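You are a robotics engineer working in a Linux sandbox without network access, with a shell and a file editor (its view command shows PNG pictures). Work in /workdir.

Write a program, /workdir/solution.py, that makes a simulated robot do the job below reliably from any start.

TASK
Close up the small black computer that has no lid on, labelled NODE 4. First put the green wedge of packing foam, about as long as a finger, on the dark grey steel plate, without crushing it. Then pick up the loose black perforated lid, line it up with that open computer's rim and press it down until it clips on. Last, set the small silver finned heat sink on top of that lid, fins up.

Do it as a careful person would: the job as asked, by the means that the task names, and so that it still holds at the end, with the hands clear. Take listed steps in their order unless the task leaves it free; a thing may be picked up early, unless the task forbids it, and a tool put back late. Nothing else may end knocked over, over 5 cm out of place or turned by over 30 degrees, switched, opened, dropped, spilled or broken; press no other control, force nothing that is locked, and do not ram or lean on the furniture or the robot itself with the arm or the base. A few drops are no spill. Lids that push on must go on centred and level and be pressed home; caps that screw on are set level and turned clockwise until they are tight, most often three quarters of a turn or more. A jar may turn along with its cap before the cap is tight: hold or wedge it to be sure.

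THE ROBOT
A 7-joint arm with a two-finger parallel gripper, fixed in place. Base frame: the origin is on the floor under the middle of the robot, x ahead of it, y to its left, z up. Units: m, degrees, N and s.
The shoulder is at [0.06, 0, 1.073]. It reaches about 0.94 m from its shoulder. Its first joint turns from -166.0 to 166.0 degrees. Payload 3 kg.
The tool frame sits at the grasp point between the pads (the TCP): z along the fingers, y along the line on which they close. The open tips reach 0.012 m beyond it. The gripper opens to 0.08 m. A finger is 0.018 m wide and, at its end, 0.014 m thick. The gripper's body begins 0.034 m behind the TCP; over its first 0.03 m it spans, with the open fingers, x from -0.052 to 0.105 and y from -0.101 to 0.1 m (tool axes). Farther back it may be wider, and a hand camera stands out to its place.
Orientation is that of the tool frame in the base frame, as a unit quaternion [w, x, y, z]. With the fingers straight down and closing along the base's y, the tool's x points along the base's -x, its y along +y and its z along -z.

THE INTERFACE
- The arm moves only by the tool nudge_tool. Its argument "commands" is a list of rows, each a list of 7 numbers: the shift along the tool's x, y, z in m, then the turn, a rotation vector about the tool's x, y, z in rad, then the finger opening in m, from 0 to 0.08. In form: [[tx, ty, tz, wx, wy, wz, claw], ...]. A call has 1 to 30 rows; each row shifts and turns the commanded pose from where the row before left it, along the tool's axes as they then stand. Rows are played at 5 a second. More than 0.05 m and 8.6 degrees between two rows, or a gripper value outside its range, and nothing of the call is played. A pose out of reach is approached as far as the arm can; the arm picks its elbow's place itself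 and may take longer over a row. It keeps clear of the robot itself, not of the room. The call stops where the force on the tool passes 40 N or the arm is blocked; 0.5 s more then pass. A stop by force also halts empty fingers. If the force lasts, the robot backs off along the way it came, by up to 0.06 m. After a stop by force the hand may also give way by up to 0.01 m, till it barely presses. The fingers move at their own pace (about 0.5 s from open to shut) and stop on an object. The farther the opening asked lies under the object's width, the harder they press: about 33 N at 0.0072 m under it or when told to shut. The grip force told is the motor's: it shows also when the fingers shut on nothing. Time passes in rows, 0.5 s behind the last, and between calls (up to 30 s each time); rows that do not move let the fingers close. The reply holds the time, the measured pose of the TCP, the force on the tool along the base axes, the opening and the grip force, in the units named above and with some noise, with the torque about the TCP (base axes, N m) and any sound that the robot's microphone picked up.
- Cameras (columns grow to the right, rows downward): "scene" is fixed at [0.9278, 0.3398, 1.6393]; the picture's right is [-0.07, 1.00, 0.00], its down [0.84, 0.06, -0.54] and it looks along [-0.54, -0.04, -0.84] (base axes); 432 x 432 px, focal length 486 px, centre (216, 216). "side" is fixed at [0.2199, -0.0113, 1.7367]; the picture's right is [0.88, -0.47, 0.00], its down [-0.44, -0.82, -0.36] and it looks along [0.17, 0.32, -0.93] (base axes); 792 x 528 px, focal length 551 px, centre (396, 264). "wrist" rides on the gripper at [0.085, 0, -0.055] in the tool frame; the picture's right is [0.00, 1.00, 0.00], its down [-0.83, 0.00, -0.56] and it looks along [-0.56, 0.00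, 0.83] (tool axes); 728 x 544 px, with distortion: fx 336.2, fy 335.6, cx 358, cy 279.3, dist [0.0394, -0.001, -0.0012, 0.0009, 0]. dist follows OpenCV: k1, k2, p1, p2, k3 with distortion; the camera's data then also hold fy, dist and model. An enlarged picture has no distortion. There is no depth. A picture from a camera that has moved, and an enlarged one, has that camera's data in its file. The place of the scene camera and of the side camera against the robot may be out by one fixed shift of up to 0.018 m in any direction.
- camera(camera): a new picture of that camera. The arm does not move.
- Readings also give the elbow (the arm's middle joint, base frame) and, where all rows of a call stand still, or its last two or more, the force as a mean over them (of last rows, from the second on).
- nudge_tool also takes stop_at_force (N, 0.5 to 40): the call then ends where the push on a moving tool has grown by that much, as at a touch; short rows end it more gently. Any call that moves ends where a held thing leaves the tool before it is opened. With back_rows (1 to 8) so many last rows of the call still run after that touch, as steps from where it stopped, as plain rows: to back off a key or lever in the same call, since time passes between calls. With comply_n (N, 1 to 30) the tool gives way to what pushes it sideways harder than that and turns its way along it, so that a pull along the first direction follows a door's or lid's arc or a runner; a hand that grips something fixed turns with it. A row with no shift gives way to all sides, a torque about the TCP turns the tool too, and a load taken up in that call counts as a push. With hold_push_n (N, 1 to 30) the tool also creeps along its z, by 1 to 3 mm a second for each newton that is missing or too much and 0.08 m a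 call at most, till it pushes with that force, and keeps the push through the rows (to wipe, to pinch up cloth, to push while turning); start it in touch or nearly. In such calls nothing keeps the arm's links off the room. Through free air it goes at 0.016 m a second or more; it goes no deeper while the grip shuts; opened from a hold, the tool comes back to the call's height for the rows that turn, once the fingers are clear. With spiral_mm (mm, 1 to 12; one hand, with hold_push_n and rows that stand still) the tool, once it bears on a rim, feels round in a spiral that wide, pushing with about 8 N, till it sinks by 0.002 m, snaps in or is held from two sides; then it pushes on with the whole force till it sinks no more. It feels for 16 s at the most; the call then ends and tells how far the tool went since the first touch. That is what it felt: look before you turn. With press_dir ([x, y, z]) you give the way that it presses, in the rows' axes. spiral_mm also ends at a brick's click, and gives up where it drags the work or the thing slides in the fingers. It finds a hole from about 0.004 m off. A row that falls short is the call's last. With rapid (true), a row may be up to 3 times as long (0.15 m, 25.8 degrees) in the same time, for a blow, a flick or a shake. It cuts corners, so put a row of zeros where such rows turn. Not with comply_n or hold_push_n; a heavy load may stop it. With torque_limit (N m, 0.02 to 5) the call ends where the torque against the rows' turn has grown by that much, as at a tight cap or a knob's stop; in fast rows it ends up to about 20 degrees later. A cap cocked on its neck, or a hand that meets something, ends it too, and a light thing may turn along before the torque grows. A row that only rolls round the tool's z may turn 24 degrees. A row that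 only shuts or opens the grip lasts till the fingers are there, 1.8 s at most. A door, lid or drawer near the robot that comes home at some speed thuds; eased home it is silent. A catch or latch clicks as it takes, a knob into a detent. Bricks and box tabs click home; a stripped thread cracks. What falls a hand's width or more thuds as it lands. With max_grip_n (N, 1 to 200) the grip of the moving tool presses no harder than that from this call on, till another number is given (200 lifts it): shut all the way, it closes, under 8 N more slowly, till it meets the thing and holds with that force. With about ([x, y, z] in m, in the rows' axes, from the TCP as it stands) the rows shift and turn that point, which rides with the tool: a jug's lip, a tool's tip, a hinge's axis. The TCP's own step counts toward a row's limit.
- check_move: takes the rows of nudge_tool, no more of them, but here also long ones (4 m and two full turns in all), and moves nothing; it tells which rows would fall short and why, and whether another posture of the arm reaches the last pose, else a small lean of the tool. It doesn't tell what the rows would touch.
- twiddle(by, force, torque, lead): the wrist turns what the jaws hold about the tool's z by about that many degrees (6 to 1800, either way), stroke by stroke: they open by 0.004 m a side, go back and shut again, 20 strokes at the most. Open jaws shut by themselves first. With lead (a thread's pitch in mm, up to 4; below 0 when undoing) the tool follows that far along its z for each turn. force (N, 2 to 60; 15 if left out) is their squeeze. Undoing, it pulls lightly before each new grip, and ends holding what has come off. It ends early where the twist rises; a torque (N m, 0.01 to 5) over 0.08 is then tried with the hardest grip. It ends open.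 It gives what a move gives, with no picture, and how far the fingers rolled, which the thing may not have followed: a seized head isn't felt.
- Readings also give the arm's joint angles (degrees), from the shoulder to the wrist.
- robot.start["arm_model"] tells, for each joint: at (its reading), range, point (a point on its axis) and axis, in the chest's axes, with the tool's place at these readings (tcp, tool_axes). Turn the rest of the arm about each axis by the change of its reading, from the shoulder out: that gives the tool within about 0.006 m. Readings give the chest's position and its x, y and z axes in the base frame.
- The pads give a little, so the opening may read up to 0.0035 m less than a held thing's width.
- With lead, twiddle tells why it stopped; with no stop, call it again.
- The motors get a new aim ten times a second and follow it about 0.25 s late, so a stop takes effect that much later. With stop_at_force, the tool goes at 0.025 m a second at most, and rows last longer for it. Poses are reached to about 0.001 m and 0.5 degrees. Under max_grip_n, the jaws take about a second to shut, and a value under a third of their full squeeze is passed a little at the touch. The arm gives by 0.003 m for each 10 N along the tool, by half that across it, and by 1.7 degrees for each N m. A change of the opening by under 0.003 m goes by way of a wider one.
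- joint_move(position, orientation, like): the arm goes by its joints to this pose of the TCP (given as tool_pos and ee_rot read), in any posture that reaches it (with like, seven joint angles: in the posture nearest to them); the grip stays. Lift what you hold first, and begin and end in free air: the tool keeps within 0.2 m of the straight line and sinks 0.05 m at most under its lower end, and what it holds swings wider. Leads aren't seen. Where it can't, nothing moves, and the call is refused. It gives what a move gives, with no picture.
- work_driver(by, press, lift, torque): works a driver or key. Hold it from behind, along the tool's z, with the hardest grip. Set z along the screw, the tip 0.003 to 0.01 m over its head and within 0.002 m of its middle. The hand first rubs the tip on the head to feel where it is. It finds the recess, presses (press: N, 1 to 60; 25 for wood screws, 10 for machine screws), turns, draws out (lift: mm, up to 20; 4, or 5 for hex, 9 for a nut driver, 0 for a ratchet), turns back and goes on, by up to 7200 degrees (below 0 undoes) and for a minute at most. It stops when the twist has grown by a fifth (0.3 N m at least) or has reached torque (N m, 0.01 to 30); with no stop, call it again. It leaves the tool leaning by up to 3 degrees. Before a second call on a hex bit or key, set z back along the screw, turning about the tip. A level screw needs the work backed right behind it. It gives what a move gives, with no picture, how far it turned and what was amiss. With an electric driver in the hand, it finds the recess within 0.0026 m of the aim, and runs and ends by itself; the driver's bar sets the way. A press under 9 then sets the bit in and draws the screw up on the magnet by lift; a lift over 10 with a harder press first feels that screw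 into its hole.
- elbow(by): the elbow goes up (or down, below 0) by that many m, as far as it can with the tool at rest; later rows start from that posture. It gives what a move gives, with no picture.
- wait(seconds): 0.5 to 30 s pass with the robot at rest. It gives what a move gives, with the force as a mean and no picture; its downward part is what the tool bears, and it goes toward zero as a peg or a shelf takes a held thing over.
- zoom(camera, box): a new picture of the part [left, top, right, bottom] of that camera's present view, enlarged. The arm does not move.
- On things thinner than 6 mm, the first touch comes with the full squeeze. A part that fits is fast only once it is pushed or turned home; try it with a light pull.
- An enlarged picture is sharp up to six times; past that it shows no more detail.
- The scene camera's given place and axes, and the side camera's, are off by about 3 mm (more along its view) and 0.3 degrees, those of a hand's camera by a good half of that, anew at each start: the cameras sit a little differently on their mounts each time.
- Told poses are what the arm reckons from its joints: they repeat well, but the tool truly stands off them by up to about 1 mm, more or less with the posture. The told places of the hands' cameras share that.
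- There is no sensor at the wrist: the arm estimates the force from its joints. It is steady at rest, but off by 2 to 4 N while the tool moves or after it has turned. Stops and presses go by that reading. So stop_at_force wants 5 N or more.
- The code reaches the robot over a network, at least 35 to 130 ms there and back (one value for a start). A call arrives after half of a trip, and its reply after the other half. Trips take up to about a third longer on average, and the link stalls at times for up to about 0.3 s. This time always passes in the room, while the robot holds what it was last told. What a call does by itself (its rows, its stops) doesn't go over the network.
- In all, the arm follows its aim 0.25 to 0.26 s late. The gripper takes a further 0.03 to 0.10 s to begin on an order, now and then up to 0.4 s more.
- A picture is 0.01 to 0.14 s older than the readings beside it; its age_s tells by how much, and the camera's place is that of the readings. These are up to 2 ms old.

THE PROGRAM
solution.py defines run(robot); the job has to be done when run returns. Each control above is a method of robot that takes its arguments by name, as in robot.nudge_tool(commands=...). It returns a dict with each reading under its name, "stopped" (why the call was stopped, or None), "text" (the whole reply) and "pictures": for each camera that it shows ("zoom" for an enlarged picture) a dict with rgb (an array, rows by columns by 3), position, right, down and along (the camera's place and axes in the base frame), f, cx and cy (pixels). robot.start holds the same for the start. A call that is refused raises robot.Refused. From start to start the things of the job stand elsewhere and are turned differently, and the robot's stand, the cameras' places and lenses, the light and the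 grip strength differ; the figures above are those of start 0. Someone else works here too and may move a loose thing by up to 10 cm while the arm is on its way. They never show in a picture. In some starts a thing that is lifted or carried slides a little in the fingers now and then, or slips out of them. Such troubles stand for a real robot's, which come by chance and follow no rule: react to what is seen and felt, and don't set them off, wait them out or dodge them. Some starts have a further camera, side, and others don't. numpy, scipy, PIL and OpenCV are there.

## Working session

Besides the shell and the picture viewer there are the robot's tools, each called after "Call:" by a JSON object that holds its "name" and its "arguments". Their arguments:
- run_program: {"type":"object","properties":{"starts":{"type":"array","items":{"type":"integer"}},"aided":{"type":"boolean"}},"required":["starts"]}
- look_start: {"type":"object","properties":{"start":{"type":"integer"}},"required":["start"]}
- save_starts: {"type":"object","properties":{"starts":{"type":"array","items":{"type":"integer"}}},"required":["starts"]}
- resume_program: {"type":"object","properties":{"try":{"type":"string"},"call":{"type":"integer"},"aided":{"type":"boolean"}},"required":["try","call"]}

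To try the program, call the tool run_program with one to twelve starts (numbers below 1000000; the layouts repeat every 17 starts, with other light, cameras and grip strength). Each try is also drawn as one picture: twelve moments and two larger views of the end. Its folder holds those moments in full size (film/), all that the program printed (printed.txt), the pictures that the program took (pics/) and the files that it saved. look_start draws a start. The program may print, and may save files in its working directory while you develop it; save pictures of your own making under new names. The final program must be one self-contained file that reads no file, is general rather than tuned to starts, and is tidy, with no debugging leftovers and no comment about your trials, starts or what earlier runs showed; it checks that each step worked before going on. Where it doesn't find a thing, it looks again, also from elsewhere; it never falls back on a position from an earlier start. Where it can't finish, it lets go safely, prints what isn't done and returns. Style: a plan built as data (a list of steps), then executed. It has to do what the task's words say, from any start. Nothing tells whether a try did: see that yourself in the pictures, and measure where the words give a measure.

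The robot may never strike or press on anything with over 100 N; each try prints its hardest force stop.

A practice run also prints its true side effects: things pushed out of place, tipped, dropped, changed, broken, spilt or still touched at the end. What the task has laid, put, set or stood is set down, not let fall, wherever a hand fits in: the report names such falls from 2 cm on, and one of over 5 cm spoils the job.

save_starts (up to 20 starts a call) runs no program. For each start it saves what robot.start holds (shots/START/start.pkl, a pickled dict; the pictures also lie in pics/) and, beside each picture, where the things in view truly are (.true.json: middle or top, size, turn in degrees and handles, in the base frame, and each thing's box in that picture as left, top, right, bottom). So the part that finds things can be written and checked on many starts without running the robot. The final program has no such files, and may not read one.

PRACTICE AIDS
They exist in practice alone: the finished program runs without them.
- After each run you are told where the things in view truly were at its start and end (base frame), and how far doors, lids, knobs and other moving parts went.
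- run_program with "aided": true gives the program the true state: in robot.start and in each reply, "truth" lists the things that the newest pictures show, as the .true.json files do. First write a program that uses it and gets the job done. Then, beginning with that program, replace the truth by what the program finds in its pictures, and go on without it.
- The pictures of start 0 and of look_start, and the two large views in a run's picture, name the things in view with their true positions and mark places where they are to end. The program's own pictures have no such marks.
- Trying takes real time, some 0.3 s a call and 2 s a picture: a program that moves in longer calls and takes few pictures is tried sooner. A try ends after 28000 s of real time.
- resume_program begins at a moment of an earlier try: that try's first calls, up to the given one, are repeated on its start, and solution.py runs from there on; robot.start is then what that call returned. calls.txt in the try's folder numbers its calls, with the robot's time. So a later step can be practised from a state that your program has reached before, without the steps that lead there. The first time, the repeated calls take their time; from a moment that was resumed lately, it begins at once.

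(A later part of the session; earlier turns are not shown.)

View /workdir/runs/088_start832/film.png

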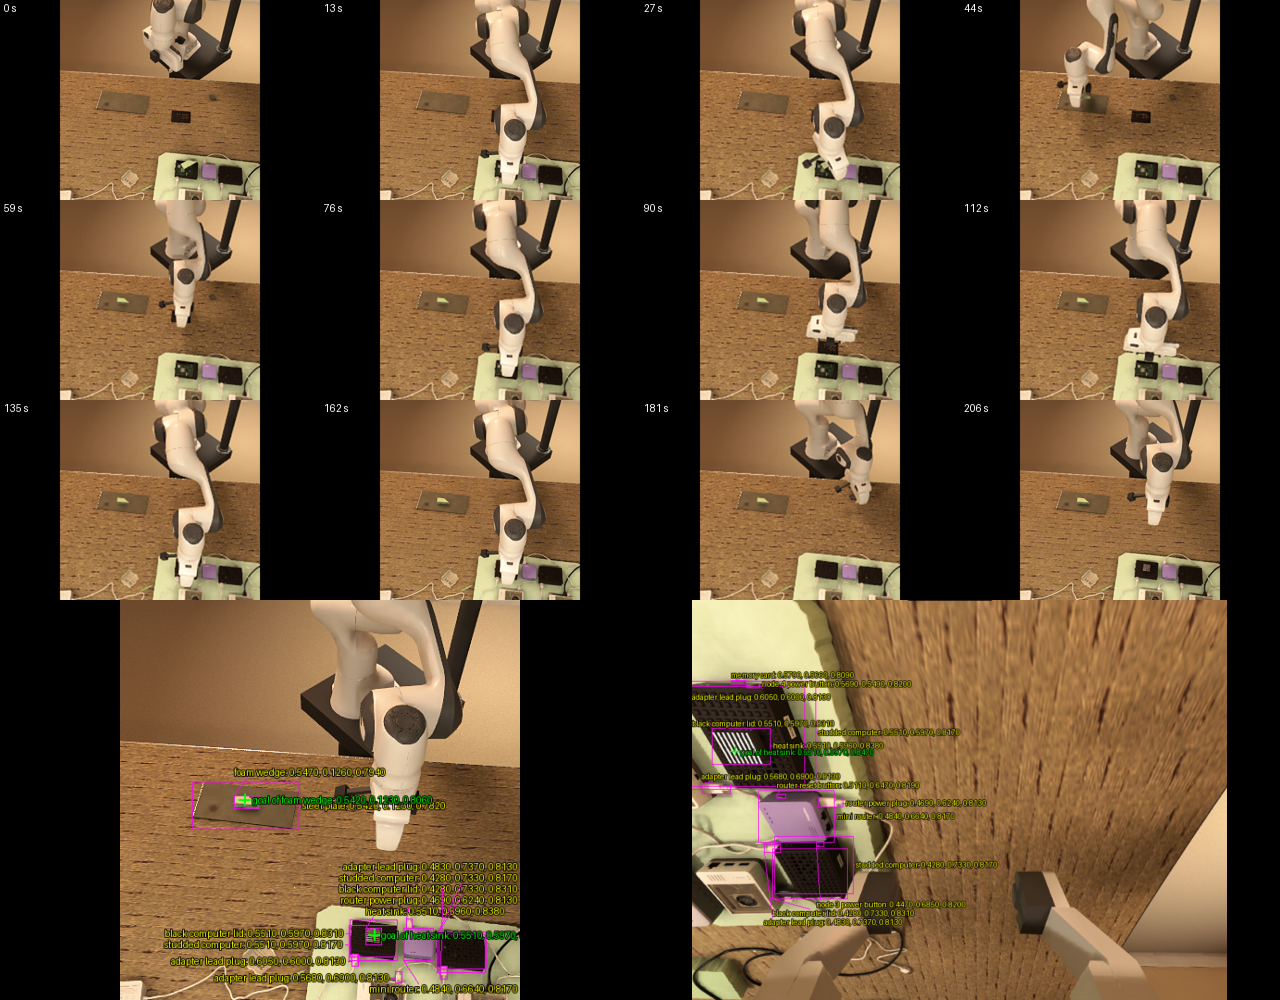

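```bash
cd /workdir; cmp solution.py dev/final_088.py
```

```text
(no output)
```

Call:
{"name": "run_program", "arguments": {"starts": [833,834,835,836,837]}}

```text
start 833: the program ran to its end; ended at 139 s after 92 calls; force stops 0; side effects: none; picture: runs/089_start833/film.png
truly, at the start (base frame, m): foam wedge middle [0.696, 0.34, 0.835], turned -91.0 degrees; steel plate middle [0.358, 0.086, 0.782], turned 50.0 degrees; studded computer middle [0.71, 0.333, 0.817], turned 87.0 degrees; heat sink middle [0.399, 0.565, 0.785], turned -3.0 degrees; black computer lid middle [0.43, 0.3, 0.782], turned -90.0 degrees; router power plug middle [0.672, 0.41, 0.813], turned -92.0 degrees; thin foam sliver middle [0.57, 0.685, 0.781], turned -90.0 degrees; mini router middle [0.711, 0.427, 0.817], turned -92.0 degrees; black computer lid middle [0.72, 0.515, 0.831], turned 88.0 degrees
truly, at the end (base frame, m): foam wedge middle [0.364, 0.089, 0.794], turned -125.0 degrees; steel plate middle [0.358, 0.086, 0.782], turned 50.0 degrees; studded computer middle [0.71, 0.333, 0.817], turned 87.0 degrees; heat sink middle [0.709, 0.329, 0.838], turned -3.0 degrees; black computer lid middle [0.71, 0.333, 0.831], turned -93.0 degrees; router power plug middle [0.673, 0.41, 0.813], turned -92.0 degrees; node 4 power button middle [0.688, 0.287, 0.82], slid to -0.0 (shut 0.0, open 0.001); memory card middle [0.708, 0.291, 0.809], turned 177.0 degrees; router reset button middle [0.719, 0.397, 0.819], slid to -0.0 (shut 0.0, open 0.001); mini router middle [0.711, 0.427, 0.817], turned -92.0 degrees; node 3 power button middle [0.7, 0.468, 0.82], slid to -0.0 (shut 0.0, open 0.001); adapter lead plug middle [0.751, 0.296, 0.813],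 turned 87.0 degrees; black computer lid middle [0.721, 0.515, 0.831], turned 88.0 degrees; studded computer middle [0.721, 0.515, 0.817], turned 88.0 degrees; adapter lead plug middle [0.789, 0.387, 0.813], turned -92.0 degrees; adapter lead plug middle [0.762, 0.479, 0.813], turned 88.0 degrees
truly, parts that move: router reset button slides from 0 (shut) to 1 (open) mm: -0 at the start, -0 to -0 on the way, -0 at the end; node 3 power button slides from 0 (shut) to 1 (open) mm: -0 at the start, -0 to -0 on the way, -0 at the end; node 2 cooling fan turns from 0 (shut) to 360 (open) degrees: -0 at the start, -0 to -0 on the way, -0 at the end; node 4 power button slides from 0 (shut) to 1 (open) mm: -0 at the start, -0 to -0 on the way, -0 at the end
Done: the wedge is on the plate, the lid is clipped on and the heat sink stands on it.

start 834: the program ran to its end; ended at 255 s after 163 calls; force stops 0; side effects: none; picture: runs/089_start834/film.png
truly, at the start (base frame, m): foam wedge middle [0.696, 0.34, 0.835], turned -91.0 degrees; steel plate middle [0.384, 0.023, 0.782], turned -177.0 degrees; studded computer middle [0.71, 0.333, 0.817], turned 87.0 degrees; heat sink middle [0.543, 0.328, 0.785], turned 105.0 degrees; black computer lid middle [0.43, 0.3, 0.782], turned -90.0 degrees; router power plug middle [0.672, 0.41, 0.813], turned -92.0 degrees; adapter lead plug middle [0.751, 0.296, 0.813], turned 87.0 degrees; mini router middle [0.711, 0.427, 0.817], turned -92.0 degrees; torn card scrap middle [0.758, 0.096, 0.783], its own corners [[0.752, 0.134, 0.783], [0.721, 0.09, 0.791], [0.769, 0.061, 0.786], [0.798, 0.104, 0.784]], 100% lying open
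truly, at the end (base frame, m): foam wedge middle [0.391, 0.023, 0.794], turned -125.0 degrees; steel plate middle [0.384, 0.023, 0.782], turned -177.0 degrees; studded computer middle [0.707, 0.335, 0.817], turned 86.0 degrees; heat sink middle [0.707, 0.335, 0.838], turned 176.0 degrees; black computer lid middle [0.707, 0.335, 0.831], turned -95.0 degrees; router power plug middle [0.673, 0.41, 0.813], turned -92.0 degrees; node 4 power button middle [0.684, 0.288, 0.82], slid to -0.0 (shut 0.0, open 0.001); memory card middle [0.704, 0.293, 0.809], turned 176.0 degrees; router reset button middle [0.719, 0.397, 0.819], slid to -0.0 (shut 0.0, open 0.001); mini router middle [0.712, 0.427, 0.817], turned -92.0 degrees; node 3 power button middle [0.7, 0.468, 0.82], slid to -0.0 (shut 0.0, open 0.001); adapter lead plug middle [0.747, 0.297, 0.813], turned 86.0 degrees; black computer lid middle [0.721, 0.515, 0.831], turned 88.0 degrees; studded computer middle [0.721, 0.515, 0.817], turned 88.0 degrees; adapter lead plug middle [0.789, 0.387, 0.813], turned -92.0 degrees; adapter lead plug middle [0.762, 0.479, 0.813], turned 88.0 degrees
truly, parts that move: node 4 power button slides from 0 (shut) to 1 (open) mm: -0 at the start, -0 to -0 on the way, -0 at the end; node 2 cooling fan turns from 0 (shut) to 360 (open) degrees: -0 at the start, -0 to -0 on the way, -0 at the end; router reset button slides from 0 (shut) to 1 (open) mm: -0 at the start, -0 to -0 on the way, -0 at the end; node 3 power button slides from 0 (shut) to 1 (open) mm: -0 at the start, -0 to -0 on the way, -0 at the end
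Setback while trying to clip the lid onto the open computer: the fingers lost their hold on the lid
Setback while trying to set the heat sink on the lid, fins up: the fingers lost their hold on the heat sink
Setback while trying to set the heat sink on the lid, fins up: the fingers lost their hold on the heat sink
Setback while trying to set the heat sink on the lid, fins up: the fingers lost their hold on the heat sink
Done: the wedge is on the plate, the lid is clipped on and the heat sink stands on it.

start 835: the program ran to its end; ended at 157 s after 113 calls; force stops 0; side effects: none; picture: runs/089_start835/film.png
truly, at the start (base frame, m): foam wedge middle [0.746, 0.34, 0.835], turned -91.0 degrees; steel plate middle [0.359, -0.049, 0.782], turned -48.0 degrees; studded computer middle [0.76, 0.333, 0.817], turned 87.0 degrees; heat sink middle [0.5, 0.204, 0.785], turned 157.0 degrees; black computer lid middle [0.48, 0.3, 0.782], turned -90.0 degrees
truly, at the end (base frame, m): foam wedge middle [0.362, -0.055, 0.794], turned 138.0 degrees; steel plate middle [0.359, -0.049, 0.782], turned -48.0 degrees; studded computer middle [0.761, 0.333, 0.817], turned 87.0 degrees; heat sink middle [0.761, 0.329, 0.838], turned 179.0 degrees; black computer lid middle [0.761, 0.333, 0.831], turned -93.0 degrees; router power plug middle [0.723, 0.41, 0.813], turned -92.0 degrees; foam crumb middle [0.573, 0.229, 0.781], turned -127.0 degrees; node 4 power button middle [0.74, 0.286, 0.82], slid to -0.0 (shut 0.0, open 0.001); memory card middle [0.76, 0.291, 0.809], turned 177.0 degrees; router reset button middle [0.769, 0.397, 0.819], slid to -0.0 (shut 0.0, open 0.001); mini router middle [0.762, 0.427, 0.817], turned -92.0 degrees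; node 3 power button middle [0.75, 0.468, 0.82], slid to -0.0 (shut 0.0, open 0.001); foam crumb middle [0.638, 0.152, 0.781], turned -139.0 degrees; adapter lead plug middle [0.802, 0.297, 0.813], turned 87.0 degrees; black computer lid middle [0.771, 0.515, 0.831], turned 88.0 degrees; studded computer middle [0.771, 0.515, 0.817], turned 88.0 degrees
truly, parts that move: node 2 cooling fan turns from 0 (shut) to 360 (open) degrees: -0 at the start, -0 to -0 on the way, -0 at the end; node 4 power button slides from 0 (shut) to 1 (open) mm: -0 at the start, -0 to -0 on the way, -0 at the end; router reset button slides from 0 (shut) to 1 (open) mm: -0 at the start, -0 to -0 on the way, -0 at the end; node 3 power button slides from 0 (shut) to 1 (open) mm: -0 at the start, -0 to -0 on the way, -0 at the end; power strip switch turns from -11 (shut) to 11 (open) degrees: -11 at the start, -11 to -11 on the way, -11 at the end
Done: the wedge is on the plate, the lid is clipped on and the heat sink stands on it.

start 836: the program ran to its end; ended at 251 s after 201 calls; force stops 1, the hardest at 40 N; side effects: none; picture: runs/089_start836/film.png
truly, at the start (base frame, m): foam wedge middle [0.746, 0.34, 0.835], turned -91.0 degrees; steel plate middle [0.668, -0.116, 0.782], turned -106.0 degrees; studded computer middle [0.76, 0.333, 0.817], turned 87.0 degrees; heat sink middle [0.544, 0.454, 0.785], turned -164.0 degrees; black computer lid middle [0.48, 0.3, 0.782], turned -90.0 degrees; node 4 power button middle [0.739, 0.286, 0.82], slid to -0.0 (shut 0.0, open 0.001); torn card scrap middle [0.808, 0.096, 0.783], its own corners [[0.802, 0.134, 0.783], [0.771, 0.09, 0.791], [0.819, 0.061, 0.786], [0.848, 0.104, 0.784]], 100%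 lying open; adapter lead plug middle [0.801, 0.296, 0.813], turned 87.0 degrees; dark foam shaving middle [0.841, 0.171, 0.781], turned -90.0 degrees
truly, at the end (base frame, m): foam wedge middle [0.674, -0.112, 0.794], turned -126.0 degrees; steel plate middle [0.668, -0.116, 0.782], turned -106.0 degrees; studded computer middle [0.761, 0.333, 0.817], turned 87.0 degrees; heat sink middle [0.762, 0.333, 0.838], turned 177.0 degrees; black computer lid middle [0.761, 0.333, 0.83], turned -93.0 degrees; router power plug middle [0.723, 0.41, 0.813], turned -92.0 degrees; node 4 power button middle [0.74, 0.286, 0.82], slid to -0.0 (shut 0.0, open 0.001); memory card middle [0.759, 0.291, 0.809], turned 177.0 degrees; router reset button middle [0.769, 0.397, 0.819], slid to -0.0 (shut 0.0, open 0.001); mini router middle [0.761, 0.427, 0.817], turned -92.0 degrees; node 3 power button middle [0.75, 0.468, 0.82], slid to -0.0 (shut 0.0, open 0.001); adapter lead plug middle [0.802, 0.297, 0.813], turned 87.0 degrees; black computer lid middle [0.771, 0.515, 0.831], turned 88.0 degrees; studded computer middle [0.771, 0.515, 0.817], turned 88.0 degrees; adapter lead plug middle [0.839, 0.387, 0.813], turned -92.0 degrees; adapter lead plug middle [0.812, 0.48, 0.813], turned 88.0 degrees
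truly, parts that move: node 4 power button slides from 0 (shut) to 1 (open) mm: -0 at the start, -0 to -0 on the way, -0 at the end; node 2 cooling fan turns from 0 (shut) to 360 (open) degrees: -0 at the start, -0 to -0 on the way, -0 at the end; router reset button slides from 0 (shut) to 1 (open) mm: -0 at the start, -0 to -0 on the way, -0 at the end; node 3 power button slides from 0 (shut) to 1 (open) mm: -0 at the start, -0 to -0 on the way, -0 at the end; power strip switch turns from -11 (shut) to 11 (open) degrees: -11 at the start, -11 to -11 on the way, -11 at the end; copy key slides from 0 (shut) to 2 (open) mm: -0 at the start, -0 to -0 on the way, -0 at the end; erase key slides from 0 (shut) to 2 (open) mm: -0 at the start, -0 to -0 on the way, -0 at the end
Setback while trying to put the foam wedge on the steel plate: the fingers lost their hold on the foam wedge
Setback while trying to put the foam wedge on the steel plate: the foam wedge lay where the fingers could not get round it
Done: the wedge is on the plate, the lid is clipped on and the heat sink stands on it.

start 837: the program ran to its end; ended at 154 s after 113 calls; force stops 0; side effects: none; picture: runs/089_start837/film.png
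truly, at the start (base frame, m): foam wedge middle [0.535, 0.591, 0.835], turned -46.0 degrees; steel plate middle [0.684, 0.171, 0.782], turned -30.0 degrees; studded computer middle [0.55, 0.596, 0.817], turned 132.0 degrees; heat sink middle [0.255, 0.701, 0.785], turned 111.0 degrees; black computer lid middle [0.375, 0.375, 0.782], turned -45.0 degrees; router power plug middle [0.468, 0.624, 0.813], turned -47.0 degrees; adapter lead plug middle [0.604, 0.599, 0.813], turned 132.0 degrees; router reset button middle [0.51, 0.647, 0.819], slid to -0.0 (shut 0.0, open 0.001); mini router middle [0.484, 0.663, 0.817], turned -47.0 degrees
truly, at the end (base frame, m): foam wedge middle [0.686, 0.18, 0.794], turned -80.0 degrees; steel plate middle [0.684, 0.171, 0.782], turned -30.0 degrees; studded computer middle [0.551, 0.597, 0.817], turned 132.0 degrees; heat sink middle [0.553, 0.595, 0.838], turned -138.0 degrees; black computer lid middle [0.551, 0.597, 0.831], turned -48.0 degrees; router power plug middle [0.469, 0.624, 0.813], turned -47.0 degrees; node 4 power button middle [0.569, 0.549, 0.82], slid to -0.0 (shut 0.0, open 0.001); memory card middle [0.58, 0.566, 0.809], turned -138.0 degrees; router reset button middle [0.511, 0.647, 0.819], slid to -0.0 (shut 0.0, open 0.001); mini router middle [0.484, 0.664, 0.817], turned -47.0 degrees; node 3 power button middle [0.447, 0.685, 0.82], slid to -0.0 (shut 0.0, open 0.001); adapter lead plug middle [0.606, 0.6, 0.813], turned 132.0 degrees; black computer lid middle [0.428, 0.732, 0.831], turned 133.0 degrees; studded computer middle [0.428, 0.732, 0.817], turned 133.0 degrees; adapter lead plug middle [0.568, 0.69, 0.813], turned -47.0 degrees; adapter lead plug middle [0.483, 0.736, 0.813], turned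 133.0 degrees
truly, parts that move: router reset button slides from 0 (shut) to 1 (open) mm: -0 at the start, -0 to -0 on the way, -0 at the end; node 3 power button slides from 0 (shut) to 1 (open) mm: -0 at the start, -0 to -0 on the way, -0 at the end; node 2 cooling fan turns from 0 (shut) to 360 (open) degrees: -0 at the start, -0 to -0 on the way, -0 at the end; node 4 power button slides from 0 (shut) to 1 (open) mm: -0 at the start, -0 to -0 on the way, -0 at the end; node 1 cooling fan turns from 0 (shut) to 360 (open) degrees: -0 at the start, -0 to -0 on the way, -0 at the end
Done: the wedge is on the plate, the lid is clipped on and the heat sink stands on it.
```

View /workdir/runs/089_start836/film.png

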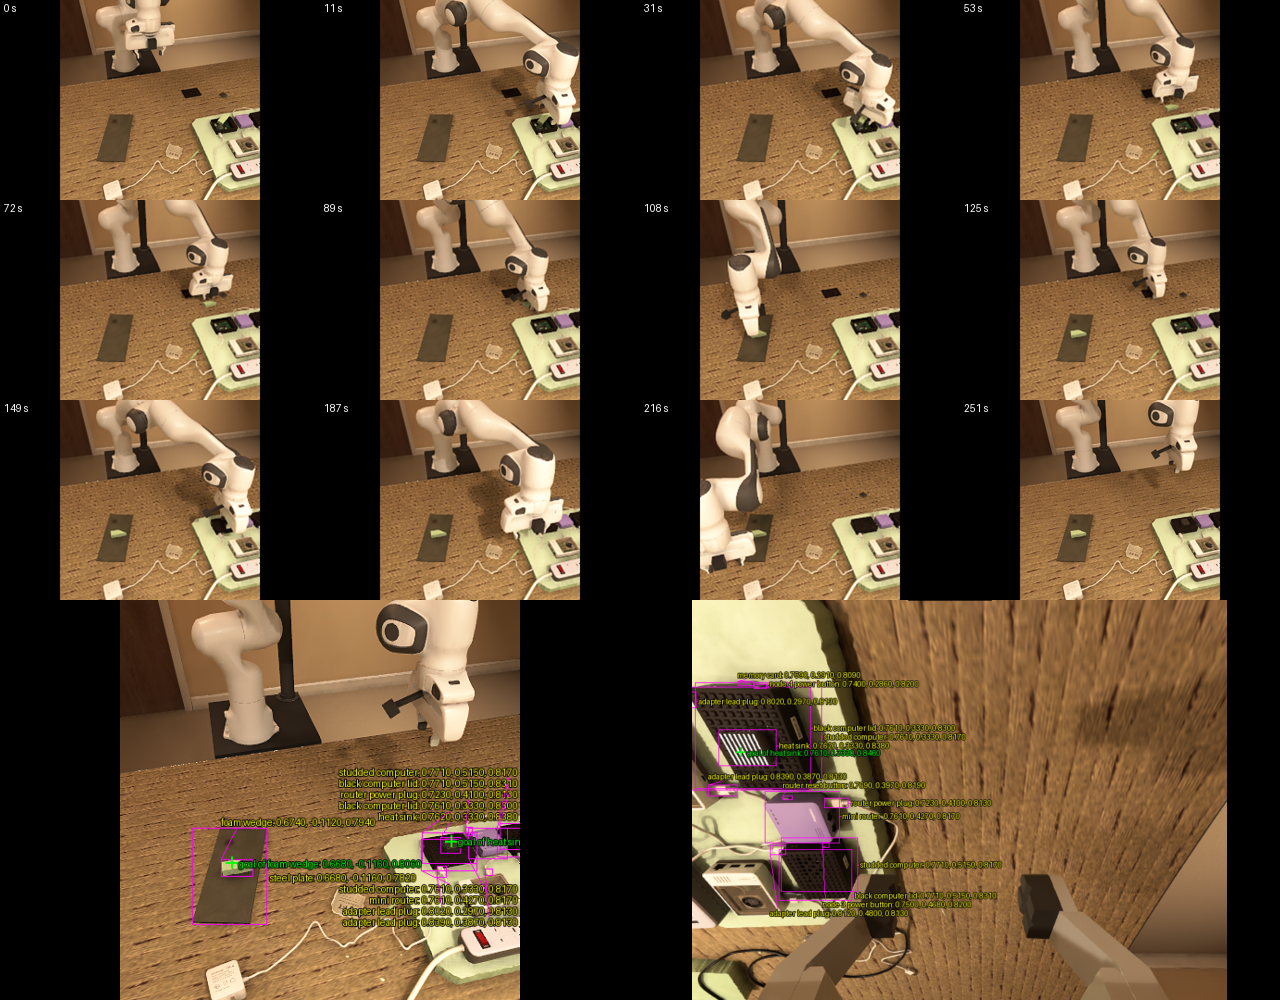

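```bash
cd /workdir; cmp solution.py dev/final_088.py && cmp solution.py runs/089_start837/solution.py && echo same; grep -n -E "^(import|from) " solution.py; grep -n "print(" solution.py; cat runs/08[89]_start*/printed.txt | sort | uniq -c; grep -l "lost their hold" runs/08[89]_start*/printed.txt | wc -l
```

```text
same
7:from collections import namedtuple
9:import cv2
10:import numpy as np
11:from scipy.optimize import least_squares
12:from scipy.spatial.transform import Rotation, Slerp
1246:        print("The foam wedge is on the plate, but may not be the same way up as it was.")
1534:            print(f"Setback while trying to {step.what}: {setback}")
1544:            print("Not done: " + "; ".join(left.what for left in PLAN[number:]) + ".")
1546:    print("Done: the wedge is on the plate, the lid is clipped on and the heat sink stands on it.")
     17 Done: the wedge is on the plate, the lid is clipped on and the heat sink stands on it.
      6 Setback while trying to clip the lid onto the open computer: the fingers lost their hold on the lid
      3 Setback while trying to clip the lid onto the open computer: the lid lay where the fingers could not get round it
      2 Setback while trying to put the foam wedge on the steel plate: the fingers lost their hold on the foam wedge
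      1 Setback while trying to put the foam wedge on the steel plate: the foam wedge lay where the fingers could not get round it
      5 Setback while trying to set the heat sink on the lid, fins up: the fingers lost their hold on the heat sink
9
```

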